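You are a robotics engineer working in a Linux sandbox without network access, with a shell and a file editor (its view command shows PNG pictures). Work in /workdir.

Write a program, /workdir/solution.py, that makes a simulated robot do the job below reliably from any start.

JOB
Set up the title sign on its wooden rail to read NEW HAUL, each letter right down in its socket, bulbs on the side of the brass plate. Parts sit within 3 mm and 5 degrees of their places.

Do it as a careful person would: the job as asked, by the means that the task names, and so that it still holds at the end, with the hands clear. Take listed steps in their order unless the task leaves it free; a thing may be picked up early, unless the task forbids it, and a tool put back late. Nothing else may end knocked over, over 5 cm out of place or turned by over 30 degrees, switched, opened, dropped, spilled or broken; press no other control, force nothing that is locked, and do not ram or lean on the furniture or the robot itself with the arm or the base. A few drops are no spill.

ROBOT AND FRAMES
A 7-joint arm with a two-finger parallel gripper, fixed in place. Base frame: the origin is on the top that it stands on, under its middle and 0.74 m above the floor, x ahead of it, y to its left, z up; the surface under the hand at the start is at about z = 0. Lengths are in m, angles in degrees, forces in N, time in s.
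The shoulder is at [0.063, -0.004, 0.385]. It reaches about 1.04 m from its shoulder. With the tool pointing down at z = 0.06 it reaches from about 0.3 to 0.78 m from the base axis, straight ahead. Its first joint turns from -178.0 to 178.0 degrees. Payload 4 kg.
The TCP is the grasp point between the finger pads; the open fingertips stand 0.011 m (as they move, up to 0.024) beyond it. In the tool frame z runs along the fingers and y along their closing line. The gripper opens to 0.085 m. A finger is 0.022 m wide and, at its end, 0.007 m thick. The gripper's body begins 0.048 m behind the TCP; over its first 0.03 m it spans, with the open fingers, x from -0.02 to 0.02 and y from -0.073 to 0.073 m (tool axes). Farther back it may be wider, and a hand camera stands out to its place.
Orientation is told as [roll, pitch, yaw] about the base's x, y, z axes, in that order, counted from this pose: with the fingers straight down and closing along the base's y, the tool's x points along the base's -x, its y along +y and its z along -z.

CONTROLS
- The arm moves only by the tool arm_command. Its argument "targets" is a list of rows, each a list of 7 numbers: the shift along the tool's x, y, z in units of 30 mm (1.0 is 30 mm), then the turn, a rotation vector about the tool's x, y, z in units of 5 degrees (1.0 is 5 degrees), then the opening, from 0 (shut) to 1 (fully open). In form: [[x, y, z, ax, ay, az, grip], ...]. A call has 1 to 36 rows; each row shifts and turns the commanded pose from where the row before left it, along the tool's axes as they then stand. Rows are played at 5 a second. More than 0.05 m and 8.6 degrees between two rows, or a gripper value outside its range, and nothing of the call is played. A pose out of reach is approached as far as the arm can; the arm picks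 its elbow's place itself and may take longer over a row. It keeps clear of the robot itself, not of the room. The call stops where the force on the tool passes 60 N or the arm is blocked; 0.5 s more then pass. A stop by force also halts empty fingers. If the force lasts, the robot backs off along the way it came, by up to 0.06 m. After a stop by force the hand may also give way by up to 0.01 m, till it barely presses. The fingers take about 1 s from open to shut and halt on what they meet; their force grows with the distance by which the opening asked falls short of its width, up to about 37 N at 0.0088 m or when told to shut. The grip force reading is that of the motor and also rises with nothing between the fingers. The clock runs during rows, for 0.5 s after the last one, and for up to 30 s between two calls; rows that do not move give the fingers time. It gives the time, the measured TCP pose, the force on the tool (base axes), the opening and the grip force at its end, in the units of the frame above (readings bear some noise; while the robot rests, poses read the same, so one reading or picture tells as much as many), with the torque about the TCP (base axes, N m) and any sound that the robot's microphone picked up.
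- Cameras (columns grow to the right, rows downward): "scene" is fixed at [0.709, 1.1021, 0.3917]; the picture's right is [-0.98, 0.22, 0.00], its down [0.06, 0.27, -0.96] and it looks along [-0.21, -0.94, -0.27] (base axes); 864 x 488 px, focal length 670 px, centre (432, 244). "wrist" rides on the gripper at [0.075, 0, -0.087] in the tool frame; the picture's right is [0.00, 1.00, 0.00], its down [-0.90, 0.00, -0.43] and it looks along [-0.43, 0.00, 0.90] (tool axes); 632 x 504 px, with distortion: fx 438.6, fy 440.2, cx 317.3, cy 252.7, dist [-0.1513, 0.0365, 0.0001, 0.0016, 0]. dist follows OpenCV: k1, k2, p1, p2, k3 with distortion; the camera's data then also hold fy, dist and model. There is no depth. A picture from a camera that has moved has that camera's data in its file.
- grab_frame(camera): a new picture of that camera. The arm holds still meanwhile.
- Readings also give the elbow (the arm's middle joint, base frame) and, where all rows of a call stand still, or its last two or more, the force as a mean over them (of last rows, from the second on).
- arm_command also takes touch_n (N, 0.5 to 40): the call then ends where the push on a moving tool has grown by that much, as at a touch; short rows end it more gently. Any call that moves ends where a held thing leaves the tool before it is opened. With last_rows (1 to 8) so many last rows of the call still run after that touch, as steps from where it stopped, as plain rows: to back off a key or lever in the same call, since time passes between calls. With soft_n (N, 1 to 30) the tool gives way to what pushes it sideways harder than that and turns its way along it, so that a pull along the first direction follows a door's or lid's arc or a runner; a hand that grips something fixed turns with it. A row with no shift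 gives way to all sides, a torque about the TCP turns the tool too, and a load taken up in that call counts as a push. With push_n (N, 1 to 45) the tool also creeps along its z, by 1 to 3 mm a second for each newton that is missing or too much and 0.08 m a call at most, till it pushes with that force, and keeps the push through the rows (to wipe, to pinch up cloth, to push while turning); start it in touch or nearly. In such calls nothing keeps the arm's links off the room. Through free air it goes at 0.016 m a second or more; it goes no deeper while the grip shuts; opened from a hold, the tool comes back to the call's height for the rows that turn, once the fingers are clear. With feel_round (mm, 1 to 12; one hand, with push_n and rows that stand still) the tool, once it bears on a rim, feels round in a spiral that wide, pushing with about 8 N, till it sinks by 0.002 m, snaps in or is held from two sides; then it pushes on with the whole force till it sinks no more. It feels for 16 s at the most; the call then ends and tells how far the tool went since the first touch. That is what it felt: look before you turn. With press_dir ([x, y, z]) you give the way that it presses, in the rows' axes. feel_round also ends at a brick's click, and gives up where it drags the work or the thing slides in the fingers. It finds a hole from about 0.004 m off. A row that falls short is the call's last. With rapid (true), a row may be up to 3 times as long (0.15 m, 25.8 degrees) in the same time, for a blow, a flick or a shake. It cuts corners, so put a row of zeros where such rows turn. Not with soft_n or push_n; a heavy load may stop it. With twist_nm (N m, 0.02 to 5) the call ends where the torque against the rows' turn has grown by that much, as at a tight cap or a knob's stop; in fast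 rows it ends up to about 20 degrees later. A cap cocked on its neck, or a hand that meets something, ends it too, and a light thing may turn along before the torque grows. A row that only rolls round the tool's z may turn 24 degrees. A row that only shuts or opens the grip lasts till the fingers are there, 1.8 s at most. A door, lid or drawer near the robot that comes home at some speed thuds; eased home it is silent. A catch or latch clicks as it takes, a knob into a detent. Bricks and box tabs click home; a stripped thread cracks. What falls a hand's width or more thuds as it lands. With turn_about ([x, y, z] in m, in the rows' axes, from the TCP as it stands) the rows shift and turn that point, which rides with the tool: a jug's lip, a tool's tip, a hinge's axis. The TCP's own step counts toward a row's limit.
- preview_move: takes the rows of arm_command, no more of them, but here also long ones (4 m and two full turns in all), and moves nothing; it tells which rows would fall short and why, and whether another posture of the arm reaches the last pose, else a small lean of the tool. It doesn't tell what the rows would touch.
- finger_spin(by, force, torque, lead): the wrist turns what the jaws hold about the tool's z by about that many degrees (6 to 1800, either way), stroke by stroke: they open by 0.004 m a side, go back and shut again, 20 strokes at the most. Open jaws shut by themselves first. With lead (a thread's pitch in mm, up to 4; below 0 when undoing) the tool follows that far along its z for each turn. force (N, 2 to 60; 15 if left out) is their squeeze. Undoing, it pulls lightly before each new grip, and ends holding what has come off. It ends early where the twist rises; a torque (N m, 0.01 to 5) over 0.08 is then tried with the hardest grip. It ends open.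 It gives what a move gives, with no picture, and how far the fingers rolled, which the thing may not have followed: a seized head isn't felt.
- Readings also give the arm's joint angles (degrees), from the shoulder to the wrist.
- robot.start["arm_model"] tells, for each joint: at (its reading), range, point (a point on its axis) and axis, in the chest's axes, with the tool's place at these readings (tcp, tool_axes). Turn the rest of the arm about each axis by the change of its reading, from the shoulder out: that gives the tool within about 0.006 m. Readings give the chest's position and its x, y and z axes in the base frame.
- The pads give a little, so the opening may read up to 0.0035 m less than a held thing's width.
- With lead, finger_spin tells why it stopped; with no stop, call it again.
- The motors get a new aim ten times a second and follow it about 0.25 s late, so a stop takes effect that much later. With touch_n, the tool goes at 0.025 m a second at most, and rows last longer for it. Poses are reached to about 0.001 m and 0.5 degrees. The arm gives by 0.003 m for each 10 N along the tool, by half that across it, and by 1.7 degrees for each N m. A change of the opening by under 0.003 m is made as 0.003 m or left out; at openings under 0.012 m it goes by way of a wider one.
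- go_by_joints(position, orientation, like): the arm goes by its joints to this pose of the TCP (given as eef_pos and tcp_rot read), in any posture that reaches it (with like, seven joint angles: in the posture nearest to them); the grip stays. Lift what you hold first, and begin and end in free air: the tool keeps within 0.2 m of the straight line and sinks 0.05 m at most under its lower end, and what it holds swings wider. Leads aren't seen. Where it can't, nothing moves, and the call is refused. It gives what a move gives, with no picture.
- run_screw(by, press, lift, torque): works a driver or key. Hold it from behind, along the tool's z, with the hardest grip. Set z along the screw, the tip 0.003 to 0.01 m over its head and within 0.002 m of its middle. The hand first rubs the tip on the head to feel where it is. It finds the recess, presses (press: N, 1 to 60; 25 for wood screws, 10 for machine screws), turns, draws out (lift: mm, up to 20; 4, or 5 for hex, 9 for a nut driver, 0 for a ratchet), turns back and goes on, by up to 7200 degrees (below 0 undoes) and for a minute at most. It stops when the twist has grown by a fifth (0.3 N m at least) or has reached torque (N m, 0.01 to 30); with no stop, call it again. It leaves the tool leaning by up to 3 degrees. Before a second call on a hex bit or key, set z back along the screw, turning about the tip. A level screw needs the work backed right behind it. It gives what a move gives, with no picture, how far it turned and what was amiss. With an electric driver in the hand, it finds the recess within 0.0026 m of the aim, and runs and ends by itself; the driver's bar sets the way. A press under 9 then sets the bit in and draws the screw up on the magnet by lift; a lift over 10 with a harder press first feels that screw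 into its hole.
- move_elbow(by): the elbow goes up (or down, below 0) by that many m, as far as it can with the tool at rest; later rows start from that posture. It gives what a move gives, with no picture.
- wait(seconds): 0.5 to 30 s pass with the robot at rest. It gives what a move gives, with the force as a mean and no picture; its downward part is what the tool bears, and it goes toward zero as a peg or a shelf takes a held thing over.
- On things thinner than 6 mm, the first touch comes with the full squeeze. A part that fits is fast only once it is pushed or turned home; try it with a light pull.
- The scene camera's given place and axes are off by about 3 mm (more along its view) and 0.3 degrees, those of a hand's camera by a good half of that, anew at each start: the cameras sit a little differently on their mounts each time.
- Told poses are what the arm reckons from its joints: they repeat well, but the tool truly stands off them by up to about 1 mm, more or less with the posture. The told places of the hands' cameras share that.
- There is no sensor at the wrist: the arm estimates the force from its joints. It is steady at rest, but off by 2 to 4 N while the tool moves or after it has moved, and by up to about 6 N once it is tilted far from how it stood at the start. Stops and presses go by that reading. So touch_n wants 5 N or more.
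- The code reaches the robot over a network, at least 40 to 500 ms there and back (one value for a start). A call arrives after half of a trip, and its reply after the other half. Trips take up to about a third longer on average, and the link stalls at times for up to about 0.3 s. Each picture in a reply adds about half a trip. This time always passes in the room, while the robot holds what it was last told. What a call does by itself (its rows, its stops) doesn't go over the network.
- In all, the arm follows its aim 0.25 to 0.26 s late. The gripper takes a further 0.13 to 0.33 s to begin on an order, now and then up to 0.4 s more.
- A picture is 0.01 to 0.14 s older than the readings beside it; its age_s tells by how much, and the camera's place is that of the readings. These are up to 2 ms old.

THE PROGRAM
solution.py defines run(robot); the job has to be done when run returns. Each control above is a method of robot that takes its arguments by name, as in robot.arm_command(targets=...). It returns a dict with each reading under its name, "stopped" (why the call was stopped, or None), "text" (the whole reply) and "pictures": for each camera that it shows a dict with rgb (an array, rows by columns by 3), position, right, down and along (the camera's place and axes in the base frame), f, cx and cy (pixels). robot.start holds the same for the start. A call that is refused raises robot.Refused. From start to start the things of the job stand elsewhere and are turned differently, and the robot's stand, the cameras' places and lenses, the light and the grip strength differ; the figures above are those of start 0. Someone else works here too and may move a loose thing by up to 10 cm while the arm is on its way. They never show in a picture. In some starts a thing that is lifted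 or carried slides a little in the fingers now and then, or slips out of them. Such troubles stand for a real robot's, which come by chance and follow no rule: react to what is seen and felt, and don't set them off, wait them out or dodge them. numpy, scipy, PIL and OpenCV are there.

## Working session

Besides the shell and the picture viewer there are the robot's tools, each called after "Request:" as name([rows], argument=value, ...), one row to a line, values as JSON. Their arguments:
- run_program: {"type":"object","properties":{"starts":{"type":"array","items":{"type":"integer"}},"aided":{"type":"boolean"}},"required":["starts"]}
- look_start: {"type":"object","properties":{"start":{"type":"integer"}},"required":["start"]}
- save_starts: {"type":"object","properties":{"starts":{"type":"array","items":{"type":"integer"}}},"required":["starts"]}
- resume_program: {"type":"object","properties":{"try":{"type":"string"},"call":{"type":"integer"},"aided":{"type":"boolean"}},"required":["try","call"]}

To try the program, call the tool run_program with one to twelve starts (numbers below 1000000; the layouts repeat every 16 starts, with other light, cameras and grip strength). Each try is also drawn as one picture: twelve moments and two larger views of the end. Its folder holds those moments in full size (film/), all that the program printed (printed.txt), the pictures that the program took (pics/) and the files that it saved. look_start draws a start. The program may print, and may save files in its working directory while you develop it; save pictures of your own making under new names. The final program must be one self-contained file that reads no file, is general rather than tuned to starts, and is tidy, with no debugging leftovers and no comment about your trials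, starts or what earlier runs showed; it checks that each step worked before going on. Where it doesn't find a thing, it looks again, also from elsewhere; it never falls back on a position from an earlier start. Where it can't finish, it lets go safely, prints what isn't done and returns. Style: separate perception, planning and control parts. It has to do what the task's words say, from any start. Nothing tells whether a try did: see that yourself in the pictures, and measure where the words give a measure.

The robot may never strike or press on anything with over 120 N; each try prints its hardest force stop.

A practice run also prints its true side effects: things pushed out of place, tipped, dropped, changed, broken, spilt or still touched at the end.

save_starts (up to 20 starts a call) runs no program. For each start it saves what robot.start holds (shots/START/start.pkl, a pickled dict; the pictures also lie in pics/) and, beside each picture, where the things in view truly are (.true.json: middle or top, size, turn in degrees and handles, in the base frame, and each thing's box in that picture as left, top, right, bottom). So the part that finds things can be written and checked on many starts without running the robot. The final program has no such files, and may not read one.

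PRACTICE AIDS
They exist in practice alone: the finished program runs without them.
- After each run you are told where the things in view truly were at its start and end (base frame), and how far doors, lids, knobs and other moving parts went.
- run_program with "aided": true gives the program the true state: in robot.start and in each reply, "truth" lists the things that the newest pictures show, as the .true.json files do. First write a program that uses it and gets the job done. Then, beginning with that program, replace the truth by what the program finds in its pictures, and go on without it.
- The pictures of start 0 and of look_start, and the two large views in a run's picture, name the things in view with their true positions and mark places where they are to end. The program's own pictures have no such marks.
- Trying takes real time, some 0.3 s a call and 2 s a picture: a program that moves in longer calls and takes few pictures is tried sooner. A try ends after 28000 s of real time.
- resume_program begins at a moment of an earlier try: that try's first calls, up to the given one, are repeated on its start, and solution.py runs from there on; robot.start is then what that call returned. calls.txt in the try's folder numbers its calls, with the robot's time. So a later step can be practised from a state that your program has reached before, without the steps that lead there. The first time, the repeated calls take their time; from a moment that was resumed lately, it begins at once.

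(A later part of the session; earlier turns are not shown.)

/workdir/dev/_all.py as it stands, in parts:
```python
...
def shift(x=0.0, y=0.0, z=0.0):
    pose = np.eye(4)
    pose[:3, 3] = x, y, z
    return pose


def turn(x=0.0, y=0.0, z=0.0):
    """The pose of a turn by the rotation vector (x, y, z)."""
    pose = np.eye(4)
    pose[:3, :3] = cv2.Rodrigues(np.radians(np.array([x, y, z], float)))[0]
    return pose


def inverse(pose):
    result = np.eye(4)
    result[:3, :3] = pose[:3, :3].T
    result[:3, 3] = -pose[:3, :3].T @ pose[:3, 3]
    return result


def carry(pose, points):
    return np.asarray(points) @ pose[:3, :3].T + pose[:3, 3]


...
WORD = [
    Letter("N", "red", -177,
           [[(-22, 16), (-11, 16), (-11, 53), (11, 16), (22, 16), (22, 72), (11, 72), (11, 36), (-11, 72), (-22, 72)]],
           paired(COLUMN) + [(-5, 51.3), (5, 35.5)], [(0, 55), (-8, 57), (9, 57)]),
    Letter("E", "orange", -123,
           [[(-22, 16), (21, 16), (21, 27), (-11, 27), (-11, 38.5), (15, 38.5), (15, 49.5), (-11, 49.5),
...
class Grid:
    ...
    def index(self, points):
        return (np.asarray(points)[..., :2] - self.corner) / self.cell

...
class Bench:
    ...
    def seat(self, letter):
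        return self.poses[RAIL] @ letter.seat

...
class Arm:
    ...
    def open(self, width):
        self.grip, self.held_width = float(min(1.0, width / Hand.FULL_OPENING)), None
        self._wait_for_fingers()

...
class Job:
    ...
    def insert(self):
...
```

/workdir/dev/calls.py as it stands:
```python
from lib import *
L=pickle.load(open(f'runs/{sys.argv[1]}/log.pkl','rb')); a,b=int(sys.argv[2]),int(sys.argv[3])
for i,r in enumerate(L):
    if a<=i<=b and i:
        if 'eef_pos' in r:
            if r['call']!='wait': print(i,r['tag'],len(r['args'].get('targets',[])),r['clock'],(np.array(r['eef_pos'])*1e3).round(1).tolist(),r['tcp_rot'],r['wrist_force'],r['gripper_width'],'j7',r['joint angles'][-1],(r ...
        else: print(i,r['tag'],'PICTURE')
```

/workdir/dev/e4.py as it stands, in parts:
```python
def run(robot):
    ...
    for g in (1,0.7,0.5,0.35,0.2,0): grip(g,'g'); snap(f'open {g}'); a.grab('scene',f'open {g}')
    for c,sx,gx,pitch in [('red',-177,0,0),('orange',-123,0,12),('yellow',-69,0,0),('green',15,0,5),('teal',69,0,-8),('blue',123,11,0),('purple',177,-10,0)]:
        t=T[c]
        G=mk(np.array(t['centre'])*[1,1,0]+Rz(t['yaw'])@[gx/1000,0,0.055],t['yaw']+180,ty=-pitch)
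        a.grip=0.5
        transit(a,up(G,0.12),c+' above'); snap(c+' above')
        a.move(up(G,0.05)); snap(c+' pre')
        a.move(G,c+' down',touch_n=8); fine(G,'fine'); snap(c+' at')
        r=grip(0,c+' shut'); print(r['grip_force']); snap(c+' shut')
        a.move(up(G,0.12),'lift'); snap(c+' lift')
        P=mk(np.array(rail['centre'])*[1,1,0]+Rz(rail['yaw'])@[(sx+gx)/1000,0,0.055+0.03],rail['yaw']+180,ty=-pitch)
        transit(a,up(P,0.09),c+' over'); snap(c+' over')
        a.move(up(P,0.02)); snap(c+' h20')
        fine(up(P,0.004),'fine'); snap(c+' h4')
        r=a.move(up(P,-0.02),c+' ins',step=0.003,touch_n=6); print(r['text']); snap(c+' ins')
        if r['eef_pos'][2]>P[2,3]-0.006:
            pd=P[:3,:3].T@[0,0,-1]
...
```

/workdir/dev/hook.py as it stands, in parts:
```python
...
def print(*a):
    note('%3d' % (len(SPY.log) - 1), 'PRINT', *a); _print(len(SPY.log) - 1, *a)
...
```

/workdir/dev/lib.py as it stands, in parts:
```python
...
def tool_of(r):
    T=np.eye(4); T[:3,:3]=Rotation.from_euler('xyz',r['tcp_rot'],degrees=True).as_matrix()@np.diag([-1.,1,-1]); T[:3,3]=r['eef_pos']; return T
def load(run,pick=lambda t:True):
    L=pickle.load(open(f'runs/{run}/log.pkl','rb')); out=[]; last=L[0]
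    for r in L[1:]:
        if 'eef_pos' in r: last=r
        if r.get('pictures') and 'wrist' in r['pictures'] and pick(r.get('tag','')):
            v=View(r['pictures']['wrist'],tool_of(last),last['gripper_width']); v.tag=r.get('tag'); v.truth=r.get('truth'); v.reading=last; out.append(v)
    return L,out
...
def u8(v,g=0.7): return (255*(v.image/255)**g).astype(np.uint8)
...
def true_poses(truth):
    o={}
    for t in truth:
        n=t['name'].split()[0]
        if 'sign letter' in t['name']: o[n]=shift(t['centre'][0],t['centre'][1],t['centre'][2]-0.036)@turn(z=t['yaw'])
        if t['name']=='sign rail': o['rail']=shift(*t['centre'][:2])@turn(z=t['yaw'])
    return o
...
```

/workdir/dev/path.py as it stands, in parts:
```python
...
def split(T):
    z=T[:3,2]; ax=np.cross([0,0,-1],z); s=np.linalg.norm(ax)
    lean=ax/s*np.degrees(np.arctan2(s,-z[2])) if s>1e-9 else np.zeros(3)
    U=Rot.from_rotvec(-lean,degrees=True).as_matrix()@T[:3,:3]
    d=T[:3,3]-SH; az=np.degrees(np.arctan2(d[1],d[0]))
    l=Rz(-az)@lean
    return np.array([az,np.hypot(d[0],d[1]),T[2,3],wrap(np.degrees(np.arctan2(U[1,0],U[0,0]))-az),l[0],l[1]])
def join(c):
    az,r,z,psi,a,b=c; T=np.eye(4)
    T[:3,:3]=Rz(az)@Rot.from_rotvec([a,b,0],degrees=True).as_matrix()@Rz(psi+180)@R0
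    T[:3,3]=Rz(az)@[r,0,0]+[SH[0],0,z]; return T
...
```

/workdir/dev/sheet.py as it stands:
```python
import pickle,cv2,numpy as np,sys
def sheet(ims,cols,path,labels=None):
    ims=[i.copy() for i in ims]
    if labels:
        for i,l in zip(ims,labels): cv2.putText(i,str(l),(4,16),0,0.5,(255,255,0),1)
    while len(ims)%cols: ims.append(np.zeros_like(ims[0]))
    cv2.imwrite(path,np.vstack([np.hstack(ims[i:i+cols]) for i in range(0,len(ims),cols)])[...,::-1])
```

```bash
cd /workdir && for r in 011_start2 011_start1; do echo $r; grep -E "find_held|plan_transfer|PRINT" runs/$r/notes.txt | cut -c1-110; done; awk '$1>=297' runs/011_start0/notes.txt | cut -c1-130
```

```text
011_start2
 20 plan_transfer N seat True cost 1.6 hold [0.0 0.0 -55.0 0.0 -20.0 -0.0] roll 0 open 40
 33 find_held N ov 0.95 sup 0.89 moved [0.3 -0.3 -1.0 -0.2 0.0 0.0]
 38 find_held N ov 0.96 sup 0.81 moved [-0.6 1.5 -0.4 -0.1 -0.3 -0.1]
 41 find_held N ov 0.97 sup 0.79 moved [0.1 -0.0 -0.1 -0.0 -0.1 0.0]
 47 plan_transfer E seat True cost 0.0 hold [0.0 0.0 -57.0 -0.0 5.0 0.0] roll 0 open 40
 62 find_held E ov 0.92 sup 0.96 moved [-0.4 0.6 -1.7 -0.2 -0.3 -0.1]
 67 find_held E ov 0.91 sup 0.92 moved [-0.5 0.1 0.2 -0.0 0.3 -0.0]
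 70 find_held E ov 0.90 sup 0.86 moved [0.1 0.1 -0.2 -0.0 0.1 -0.0]
 76 plan_transfer W seat True cost 0.0 hold [0.0 0.0 -55.0 0.0 0.0 0.0] roll 0 open 40
 91 find_held W ov 0.93 sup 0.88 moved [-0.1 0.3 -1.2 -0.1 0.2 -0.3]
 97 find_held W ov 0.97 sup 0.89 moved [1.0 0.7 -5.9 0.1 -1.4 -0.1]
100 find_held W ov 0.97 sup 0.92 moved [0.1 -0.1 -0.0 0.0 0.1 0.0]
106 plan_transfer H seat True cost 0.3 hold [-6.0 0.0 -55.0 -0.0 5.0 0.0] roll 0 open 40
119 find_held H ov 0.95 sup 0.84 moved [-0.2 0.9 -1.6 -0.2 0.0 -0.2]
124 find_held H ov 0.95 sup 0.85 moved [-1.5 -0.1 -1.8 -0.1 2.6 -0.0]
127 find_held H ov 0.97 sup 0.86 moved [0.2 0.1 -0.2 0.0 -0.0 0.0]
133 plan_transfer A seat True cost 0.1 hold [0.0 0.0 -55.0 -0.0 5.0 0.0] roll 0 open 40
146 find_held A ov 1.00 sup 0.83 moved [0.0 1.1 -1.6 0.0 -0.7 0.0]
151 find_held A ov 1.00 sup 0.89 moved [-0.3 -0.1 -1.5 -0.3 -0.8 -0.1]
154 find_held A ov 1.00 sup 0.84 moved [0.5 -0.0 -0.2 -0.0 -0.1 -0.0]
160 plan_transfer U seat True cost 0.4 hold [12.0 0.0 -55.0 0.0 10.0 0.0] roll 0 open 40
174 find_held U ov 0.95 sup 0.83 moved [0.1 0.1 -1.4 -0.0 -0.8 -0.1]
179 find_held U ov 0.98 sup 0.85 moved [0.5 0.2 -0.1 -0.0 -0.8 -0.0]
182 find_held U ov 0.95 sup 0.89 moved [0.1 0.1 -0.0 -0.3 -0.2 -0.1]
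188 plan_transfer L seat True cost 1.1 hold [-12.0 0.0 -55.0 0.0 10.0 0.0] roll 0 open 40
202 find_held L ov 0.89 sup 0.84 moved [0.2 0.2 -2.8 -0.0 -1.1 -0.0]
207 find_held L ov 0.98 sup 0.85 moved [-0.9 0.4 0.4 0.0 0.4 0.0]
210 find_held L ov 0.99 sup 0.81 moved [0.2 0.0 0.3 -0.0 -0.1 -0.0]
227 PRINT The sign reads NEW HAUL.
011_start1
 10 plan_transfer N seat True cost 0.5 hold [0.0 0.0 -55.0 0.0 -10.0 -0.0] roll 0 open 40
 23 find_held N ov 0.85 sup 0.94 moved [0.1 -0.6 -1.3 0.1 -0.2 0.1]
 28 find_held N ov 0.96 sup 0.90 moved [-0.4 1.0 -0.3 0.2 -0.2 0.1]
 31 find_held N ov 0.97 sup 0.82 moved [-0.2 0.2 0.1 0.0 0.1 0.0]
 37 plan_transfer E seat True cost 0.6 hold [7.0 0.0 -57.0 0.0 -10.0 -0.0] roll 0 open 40
 51 find_held E ov 0.85 sup 0.99 moved [-0.4 -1.5 -1.4 -0.0 -0.1 0.0]
 53 PRINT E: it slipped out of the fingers
 72 plan_transfer E seat True cost 0.0 hold [0.0 0.0 -57.0 -0.0 -5.0 -0.0] roll 0 open 40
 85 find_held E ov 0.93 sup 0.98 moved [0.1 -0.8 -1.8 0.1 -0.2 -0.2]
 91 find_held E ov 0.87 sup 0.94 moved [-0.5 1.3 0.1 0.1 -0.1 -0.0]
 94 find_held E ov 0.86 sup 0.85 moved [0.0 -0.1 -0.1 0.0 0.1 0.0]
100 plan_transfer W seat True cost 0.2 hold [0.0 0.0 -55.0 0.0 0.0 0.0] roll 0 open 40
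115 find_held W ov 0.95 sup 0.84 moved [-0.0 -0.9 -1.3 0.3 0.3 0.2]
121 find_held W ov 0.86 sup 0.85 moved [-0.5 1.4 -3.1 -0.0 1.0 -0.1]
124 find_held W ov 0.86 sup 0.80 moved [0.0 -0.1 -0.2 -0.0 0.2 0.0]
130 plan_transfer H seat True cost 0.0 hold [-6.0 0.0 -55.0 -0.0 5.0 0.0] roll 0 open 40
144 find_held H ov 0.97 sup 0.94 moved [-0.3 0.1 -1.1 0.2 0.0 -0.2]
149 find_held H ov 0.82 sup 0.89 moved [0.8 0.4 -0.8 0.3 -0.1 -0.4]
153 find_held H ov 0.84 sup 0.82 moved [-0.2 0.3 0.3 0.0 0.0 0.0]
159 plan_transfer A seat True cost 2.3 hold [-0.6 0.0 -62.0 -0.0 5.0 0.0] roll 14 open 40
174 find_held A ov 0.99 sup 0.97 moved [0.1 -1.1 -3.3 -0.1 -1.4 0.1]
181 find_held A ov 1.00 sup 0.96 moved [0.6 1.1 0.3 -0.0 -0.0 -0.0]
184 find_held A ov 1.00 sup 0.90 moved [-0.0 -0.0 0.1 -0.0 -0.1 -0.0]
190 plan_transfer U seat True cost 0.3 hold [-12.0 0.0 -55.0 -0.0 5.0 0.0] roll 0 open 40
203 find_held U ov 0.86 sup 0.80 moved [0.6 -0.4 -1.9 0.1 -0.5 0.0]
209 find_held U ov 0.89 sup 0.52 moved [-20.8 0.2 0.2 0.1 37.1 -0.6]
209 PRINT U: it can't be made out between the fingers
212 find_held U ov 0.86 sup 0.55 moved [-2.3 0.6 -11.4 0.5 16.8 -0.5]
216 find_held U ov 0.84 sup 0.54 moved [10.2 0.1 -23.2 -0.9 -0.8 0.5]
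220 find_held U ov 0.88 sup 0.57 moved [-22.6 0.1 -5.1 0.0 35.7 -0.7]
224 find_held U ov 0.96 sup 0.92 moved [1.7 0.6 -10.9 0.1 3.8 1.0]
227 find_held U ov 0.97 sup 0.91 moved [4.5 -0.7 0.4 -0.2 -2.8 0.1]
230 find_held U ov 0.95 sup 0.94 moved [-0.1 1.4 0.4 0.1 -0.3 -0.2]
234 find_held U ov 0.95 sup 0.92 moved [-0.0 0.1 0.0 -0.0 -0.0 0.0]
237 find_held U ov 0.97 sup 0.90 moved [-0.2 -1.5 0.0 -0.2 0.3 0.3]
240 find_held U ov 0.95 sup 0.99 moved [-0.4 0.9 -0.9 0.1 -0.3 -0.1]
243 find_held U ov 0.95 sup 0.96 moved [0.4 -0.3 0.1 -0.0 -0.0 -0.0]
246 find_held U ov 0.99 sup 0.81 moved [7.6 -0.8 -0.7 -0.1 -4.7 0.1]
251 find_held U ov 0.98 sup 0.94 moved [-1.8 1.4 0.7 0.1 1.3 -0.2]
255 find_held U ov 0.98 sup 0.94 moved [0.0 -0.4 0.1 -0.0 -0.1 -0.0]
258 find_held U ov 0.98 sup 0.92 moved [-0.4 -0.7 -0.4 0.0 0.4 -0.1]
261 find_held U ov 0.98 sup 0.95 moved [-0.2 0.5 -0.1 0.0 -0.2 0.0]
265 find_held U ov 0.98 sup 0.96 moved [-0.3 -0.2 -0.2 -0.0 0.0 -0.0]
270 find_held U ov 0.98 sup 0.95 moved [0.9 -0.8 0.2 -0.0 0.2 0.1]
273 find_held U ov 0.98 sup 0.94 moved [0.1 1.6 0.3 0.0 -0.4 -0.0]
277 find_held U ov 0.98 sup 0.84 moved [-1.1 -1.3 -1.0 -0.1 1.0 -0.0]
281 plan_transfer U seat True cost 0.3 hold [12.0 0.0 -55.0 -0.0 5.0 0.0] roll 0 open 40
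294 find_held U ov 0.89 sup 0.81 moved [0.2 -0.9 -1.7 -0.1 -0.6 -0.0]
300 find_held U ov 0.93 sup 0.74 moved [0.5 1.4 0.2 0.1 0.1 -0.2]
303 find_held U ov 0.92 sup 0.81 moved [0.0 0.0 0.0 0.0 -0.0 0.0]
309 plan_transfer L seat True cost 0.5 hold [-12.0 0.0 -55.0 -0.0 5.0 0.0] roll 0 open 40
324 find_held L ov 0.99 sup 0.90 moved [-8.6 0.1 -10.8 0.6 12.5 0.0]
332 find_held L ov 1.00 sup 0.93 moved [0.6 0.0 -0.1 0.0 -0.2 0.0]
335 find_held L ov 1.00 sup 0.94 moved [0.2 0.0 -0.0 0.0 -0.1 0.0]
339 PRINT L: it caught on the socket's rim
345 find_held L ov 1.00 sup 0.96 moved [-3.4 -0.1 -4.7 0.2 4.6 -0.1]
348 find_held L ov 1.00 sup 0.91 moved [0.4 -0.1 -0.1 -0.0 -0.0 -0.0]
364 PRINT The sign reads NEW HAUL.
297 find_standing N ov 0.91 sup 0.63 shown 0.9 bulbs 4 lead 5 at [789.3 385.1 0.1 0.1 0.0 -144.7]
297 find_standing E None
297 find_standing W None
297 find_standing H None
297 find_standing A None
297 find_standing U None
297 find_standing L None
297 refit_rail sup 0.64 moved [0.6 -0.4 -1.1 -0.0 0.0 0.6]
297 refit_rail sup 0.68 moved [-0.1 0.4 -1.3 0.0 -0.0 0.6]
297 find_at_socket E ov 0.97 sup 0.96 shown 1.6 bulbs 6 lead 7 at [734.2 347.2 17.6 -0.4 -0.6 -137.5]
297 find_at_socket W ov 0.91 sup 0.89 shown 1.5 bulbs 5 lead 9 at [694.6 311.0 18.9 0.5 -0.8 -137.7]
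297 find_at_socket H ov 0.98 sup 0.96 shown 2.1 bulbs 9 lead 15 at [632.9 254.1 21.9 0.7 -1.9 -137.2]
297 find_at_socket A ov 0.98 sup 0.89 shown 1.6 bulbs 8 lead 15 at [593.6 217.9 21.9 0.8 -1.5 -138.0]
297 find_at_socket U ov 1.00 sup 0.86 shown 1.9 bulbs 8 lead 16 at [554.6 181.9 21.8 1.0 -1.3 -137.2]
297 find_at_socket L ov 0.95 sup 0.81 shown 1.3 bulbs 6 lead 23 at [513.0 146.3 21.9 -0.8 -1.1 -138.5]
308 find_standing N None
308 find_fallen N ov 0.97 sup 0.81 shown 1.2 bulbs 9 lead 20 at [774.4 384.7 17.9 -0.3 -0.2 -138.0]
308 find_at_socket N ov 0.97 sup 0.81 shown 1.2 bulbs 9 lead 20 at [774.3 384.7 17.8 -0.3 -0.2 -137.9]
308 plan_transfer H seat True cost 0.0 hold [-6.0 0.0 -55.0 0.0 0.0 0.0] roll 0 open 40
313 track_letter H ov 0.98 sup 0.75 shown 0.7 bulbs 0 lead 0 at [632.7 253.8 19.6 0.6 -1.6 -139.5] moved [0.4 0.0 -2.3 -0.2 0.0 -2
316 track_letter H ov 1.00 sup 0.86 shown 0.7 bulbs 0 lead 0 at [633.5 253.7 17.9 0.4 -1.4 -137.4] moved [-0.6 0.5 -1.7 -0.2 -0.0 
322 find_held H ov 0.89 sup 0.87 moved [-0.5 -0.3 -0.5 -0.4 0.0 -0.1]
327 find_held H ov 0.85 sup 0.78 moved [0.2 -0.4 -0.0 -0.3 0.0 -0.2]
327 refit_rail sup 1.00 moved [-0.4 0.0 -0.1 0.0 0.0 -0.2]
330 find_held H ov 0.87 sup 0.72 moved [-0.1 0.2 -0.0 0.0 0.0 0.0]
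330 refit_rail sup 0.77 moved [-1.2 0.3 -0.5 -0.0 -0.0 0.2]
336 plan_transfer A seat True cost 0.0 hold [0.0 0.0 -55.0 0.0 0.0 0.0] roll 0 open 40
341 track_letter A ov 1.00 sup 0.86 shown 0.5 bulbs 0 lead 0 at [592.4 216.8 21.1 0.7 -1.3 -139.0] moved [1.7 0.1 -0.9 -0.1 -0.0 -
344 track_letter A ov 1.00 sup 0.94 shown 0.5 bulbs 0 lead 0 at [593.1 216.6 19.9 0.7 -1.3 -138.0] moved [-0.4 0.5 -1.2 -0.0 0.0 1
350 find_held A ov 0.97 sup 0.66 moved [1.1 -0.8 -2.1 -0.2 -2.3 -0.1]
355 find_held A ov 0.92 sup 0.93 moved [-2.1 0.1 -0.5 -0.4 1.6 0.1]
355 refit_rail sup 1.00 moved [1.0 -0.1 -0.4 -0.0 0.0 0.1]
358 find_held A ov 0.92 sup 0.56 moved [-0.0 0.1 0.0 0.0 -0.0 0.0]
358 refit_rail sup 0.70 moved [-2.4 0.4 -0.4 -0.0 0.0 -0.1]
364 plan_transfer U seat True cost 0.3 hold [-12.0 0.0 -55.0 0.0 0.0 0.0] roll 0 open 40
369 track_letter U ov 0.98 sup 0.78 shown 0.6 bulbs 0 lead 0 at [553.8 181.2 19.9 0.7 -1.0 -136.6] moved [1.1 -0.1 -1.8 -0.3 -0.1 
372 track_letter U ov 0.98 sup 0.93 shown 0.7 bulbs 0 lead 0 at [554.3 181.9 17.4 0.4 -0.6 -137.2] moved [-0.8 -0.2 -2.5 -0.4 -0.1
378 find_held U ov 0.98 sup 0.87 moved [0.2 0.2 -0.1 -0.3 -0.3 -0.1]
383 find_held U ov 0.89 sup 0.88 moved [-0.1 -0.2 -0.1 -0.0 0.1 -0.0]
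383 refit_rail sup 0.99 moved [2.3 -0.6 -0.4 0.0 0.0 0.2]
386 find_held U ov 0.92 sup 0.62 moved [0.1 0.0 -0.3 0.0 0.0 0.0]
386 refit_rail sup 1.00 moved [-6.0 0.5 -0.9 -0.0 -0.0 -0.1]
390 PRINT U: it caught on the socket's rim
396 find_held U ov 0.91 sup 0.87 moved [-0.3 0.0 0.1 0.0 0.0 -0.0]
396 refit_rail sup 1.00 moved [6.0 -0.5 -0.3 0.0 0.0 0.1]
399 find_held U ov 0.93 sup 0.61 moved [-0.1 -0.2 0.0 0.0 0.1 -0.0]
399 refit_rail sup 0.95 moved [0.6 -0.1 -0.8 -0.0 0.1 0.1]
405 plan_transfer L seat True cost 0.3 hold [-12.0 0.0 -55.0 0.0 0.0 0.0] roll 0 open 40
410 track_letter L ov 1.00 sup 0.78 shown 0.6 bulbs 0 lead 0 at [513.5 145.3 18.0 -0.3 -0.9 -138.8] moved [0.2 1.1 -3.9 -0.0 0.4 -
413 track_letter L ov 1.00 sup 0.84 shown 0.6 bulbs 0 lead 0 at [514.0 145.2 17.7 -0.4 -0.7 -138.3] moved [-0.4 0.4 -0.3 -0.2 0.0 
419 find_held L ov 0.98 sup 0.86 moved [-0.2 0.2 -0.1 -0.2 0.3 0.1]
424 find_held L ov 0.99 sup 0.88 moved [0.5 -0.3 -0.1 -0.2 -0.9 0.3]
424 refit_rail sup 0.82 moved [-0.5 0.5 -0.0 0.0 -0.2 -0.2]
427 find_held L ov 0.99 sup 0.76 moved [0.1 0.1 0.2 0.0 -0.1 0.0]
427 refit_rail sup 0.70 moved [-0.2 0.7 -0.9 -0.0 -0.1 -0.3]
444 refit_rail sup 0.91 moved [0.3 -1.2 -1.0 0.1 0.1 0.3]
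444 find_at_socket N ov 0.97 sup 0.88 shown 2.3 bulbs 19 lead 24 at [775.7 384.4 17.2 0.3 -0.3 -137.3]
444 find_at_socket E ov 0.98 sup 0.92 shown 2.8 bulbs 19 lead 25 at [736.8 347.1 16.9 0.9 -1.0 -136.6]
444 find_at_socket W ov 0.98 sup 0.98 shown 3.1 bulbs 21 lead 24 at [696.0 310.5 16.9 0.1 0.3 -137.1]
444 find_at_socket H ov 0.98 sup 0.97 shown 2.8 bulbs 27 lead 29 at [634.0 254.0 17.2 -0.0 -0.3 -137.6]
444 find_at_socket A ov 0.96 sup 0.89 shown 2.4 bulbs 24 lead 26 at [593.8 217.8 17.0 -0.2 -0.2 -138.2]
444 find_at_socket U ov 0.96 sup 0.98 shown 2.3 bulbs 18 lead 20 at [553.8 179.8 16.6 -0.2 -0.4 -138.7]
444 find_at_socket L ov 0.99 sup 1.00 shown 1.3 bulbs 11 lead 35 at [513.8 144.8 17.3 0.0 -0.2 -137.9]
444 PRINT The sign reads NEW HAUL.
```

```bash
cd /workdir && cat > dev/slide.py <<'E'
from lib import *
for run in sys.argv[1:]:
    L=pickle.load(open(f'runs/{run}/log.pkl','rb')); held=None; print(run)
    for i,r in enumerate(L[1:],1):
        if 'eef_pos' not in r: continue
        T=tool_of(r); tr={t['name'].split()[0]:t for t in r.get('truth') or [] if 'sign letter' in t['name']}
        if r['tag'].endswith('shut') and tr:
            held=min(tr,key=lambda n:np.linalg.norm(np.array(tr[n]['centre'])-T[:3,3])); c0=carry(inverse(T),tr[held]['centre']); t0=r['clock']; out=[]; last=c0*0; F=r['grip_force']
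        elif held and (r['tag'].endswith('open') or r['gripper_width']<0.012):
            print('  ',held,'F%.0f'%F,'%.0fs'%(r['clock']-t0),' '.join(out),'DROP' if r['gripper_width']<0.012 else ''); held=None
        elif held and held in tr:
            d=(carry(inverse(T),tr[held]['centre'])-c0)*1e3
            if np.linalg.norm(d-last)>1.8: out.append('[%d %s t%.0f x%+.0f z%+.0f]'%(i,r['tag'].replace('insert','ins')+('/w' if r['call']=='wait' else ''),r['clock']-t0,d[0],d[2])); last=d
E
python dev/slide.py 010_start2 011_start2 011_start0 011_start1
```

```text
010_start2
   red F33 36s  
   orange F33 30s  
   yellow F33 10s  DROP
011_start2
   red F33 33s  
   orange F33 28s  
   yellow F33 38s [93 ins/go t13 x-1 z+5] 
   green F33 28s [121 ins/go t9 x-0 z+2] 
   teal F33 27s  
   blue F33 28s  
   purple F32 28s  
011_start0
   red F37 37s  
   orange F37 3s [51 pick/rise t2 x+1 z+41] DROP
   orange F37 28s [95 pick/rise t2 x+1 z+6] 
   orange F37 37s  
   yellow F37 30s  
   green F37 30s  
   teal F37 35s [204 ins/go t14 x-1 z+2] 
   blue F37 36s  
   purple F37 46s  
   green F36 30s  
   teal F36 30s  
   blue F36 54s  
   purple F37 29s  
011_start1
   red F39 35s  
   orange F39 6s  DROP
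   orange F39 32s  
   yellow F38 32s [117 ins/go t12 x+0 z+3] 
   green F38 27s  
   teal F39 39s  
   blue F38 225s [204 ins/go t5 x-6 z+20] [205 ins/go t12 x-5 z+23] [217 survey/go t42 x-6 z+23] [225 survey/search/go t66 x-4 z+25] [244 survey/search/go t125 x-3 z+28] 
   blue F38 31s [306 ins t27 x-0 z+0] 
   purple F39 62s [322 pick/rise t2 x-1 z+8] [341 ins/go t44 x-1 z+12] 
```

```bash
cd /workdir && python dev/calls.py 011_start1 333 352; awk '$1>=332 && $1<=348' runs/011_start1/notes.txt | cut -c1-120; python - <<'E'
import sys; sys.path.insert(0,'dev')
from lib import *
L,V=load('011_start1')
for i in list(range(333,341))+list(range(347,354)):
    tr={t['name'].split()[0]+t['name'].split()[1]:t for t in L[i].get('truth') or []}
    if 'purplesign' in tr and 'signrail' in tr:
        t=tr['purplesign']; r=tr['signrail']; S=shift(*r['centre'][:2])@turn(z=r['yaw'])@WORD[6].seat@shift(z=.036)
        print(i,(carry(inverse(S),t['centre'])*1e3).round(1),t['yaw'],t['tilt'],t['foot_top_z'],r['centre'],r['yaw'])
idx=[i for i,r in enumerate(L) if i and r.get('pictures') and 'wrist' in r['pictures']]
sel=[V[idx.index(i)] for i in (203,209,212,224,332,335)]
sheet([u8(v) for v in sel],3,'v/a.png')
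E
```

```text
333 insert/move 9 726.8 [432.5, 41.7, 108.2] [-9.6, 12.3, 43.0] [-0.4, 0.3, -0.8] 0.018 j7 -116.5 
335 insert/aim PICTURE
336 insert/move 1 729.3 [434.9, 44.1, 108.4] [-9.7, 12.3, 43.0] [-0.2, 0.3, -1.5] 0.018 j7 -116.9 
337 insert 7 731.2 [434.9, 44.6, 94.0] [-9.6, 12.2, 43.0] [0.2, 0.1, -1.0] 0.018 j7 -116.2 
338 insert 12 734.2 [444.7, 39.8, 89.7] [0.5, 16.9, 45.2] [-0.8, 0.4, -1.2] 0.018 j7 -114.5 
339 insert 7 735.5 [444.4, 39.6, 89.6] [0.5, 16.8, 45.2] [-0.9, -0.1, -1.0] 0.018 j7 -114.4 stopped in row 4: the force on the tool changed by as much as was aske
340 insert/rise 4 736.9 [444.3, 39.3, 119.5] [0.5, 17.2, 45.2] [-0.6, 0.9, -2.1] 0.018 j7 -115.8 
341 insert/go 3 738.2 [444.3, 39.5, 180.4] [0.5, 17.2, 45.2] [-1.1, 1.7, -1.8] 0.018 j7 -117.9 
342 insert/go 4 739.6 [435.7, 44.1, 180.3] [-9.8, 12.2, 42.7] [-1.1, 0.7, -1.1] 0.018 j7 -122.0 
343 insert/go/move 1 740.3 [435.8, 44.1, 177.7] [-9.7, 12.3, 42.7] [-0.2, -0.2, -0.6] 0.018 j7 -121.9 
345 insert/aim PICTURE
346 insert/move 9 744.2 [435.7, 44.1, 111.6] [-9.3, 16.5, 42.6] [-1.1, 0.8, -1.1] 0.018 j7 -121.7 
348 insert/aim PICTURE
349 insert/move 1 746.7 [435.6, 44.0, 111.9] [-9.3, 16.5, 42.6] [-1.0, 0.9, -1.2] 0.018 j7 -121.6 
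350 insert 7 748.8 [434.9, 43.8, 97.7] [-9.7, 17.1, 42.5] [-0.5, -0.2, -1.0] 0.018 j7 -121.9 
351 insert 14 752.2 [444.7, 39.3, 92.3] [0.7, 21.6, 45.3] [-0.6, 1.0, -2.0] 0.018 j7 -118.9 
352 insert 7 754.1 [444.0, 39.1, 85.8] [0.9, 21.8, 45.4] [-1.6, 1.0, 0.6] 0.018 j7 -118.9 stopped in row 7: the force on the tool changed by as much as was aske
332 find_held L ov 1.00 sup 0.93 moved [0.6 0.0 -0.1 0.0 -0.2 0.0]
332 refit_rail sup 1.00 moved [0.0 0.3 -0.7 0.0 0.0 0.1]
335 find_held L ov 1.00 sup 0.94 moved [0.2 0.0 -0.0 0.0 -0.1 0.0]
335 refit_rail sup 0.53 moved [-2.4 -0.2 -0.8 -0.0 0.0 -0.0]
339 PRINT L: it caught on the socket's rim
345 find_held L ov 1.00 sup 0.96 moved [-3.4 -0.1 -4.7 0.2 4.6 -0.1]
345 refit_rail sup 1.00 moved [2.3 0.1 -0.4 0.0 0.0 0.1]
348 find_held L ov 1.00 sup 0.91 moved [0.4 -0.1 -0.1 -0.0 -0.0 -0.0]
348 refit_rail sup 1.00 moved [-0.0 -0.6 -0.8 -0.0 0.0 0.1]
333 [ 3.3 -4.9 29. ] -134.0 11 [0.043, 0.123] [0.554, 0.151, 0.015] -135.0
334 [ 3.3 -4.9 29. ] -134.0 11 [0.043, 0.123] [0.554, 0.151, 0.015] -135.0
335 [ 3.3 -4.9 29. ] -134.0 11 [0.043, 0.123] [0.554, 0.151, 0.015] -135.0
336 [-0.2 -4.2 29. ] -134.0 11 [0.043, 0.123] [0.554, 0.151, 0.015] -135.0
337 [-0.9 -4.9 15. ] -134.0 11 [0.029, 0.109] [0.554, 0.151, 0.015] -135.0
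338 [-2.3  0.7 11. ] -135.0 2 [0.028, 0.102] [0.554, 0.151, 0.015] -135.0
339 [-0.9  0.7 11. ] -135.0 2 [0.028, 0.102] [0.554, 0.151, 0.015] -135.0
340 [-0.9  0.7 41. ] -135.0 2 [0.059, 0.132] [0.554, 0.151, 0.015] -135.0
347 [ 1.2 -4.2 30. ] -134.0 11 [0.044, 0.124] [0.554, 0.151, 0.015] -135.0
348 [ 1.2 -4.2 30. ] -134.0 11 [0.044, 0.124] [0.554, 0.151, 0.015] -135.0
349 [ 1.2 -4.2 30. ] -134.0 11 [0.044, 0.124] [0.554, 0.151, 0.015] -135.0
350 [ 2.6 -4.2 16. ] -134.0 11 [0.03, 0.11] [0.554, 0.151, 0.015] -135.0
351 [ 0.5  0.7 12. ] -135.0 2 [0.029, 0.103] [0.554, 0.151, 0.015] -135.0
352 [1.2 1.4 6. ] -135.0 2 [0.023, 0.097] [0.554, 0.151, 0.015] -135.0
353 [-0.2 -0.   0. ] -135.0 0 [0.018, 0.09] [0.554, 0.151, 0.015] -135.0
```

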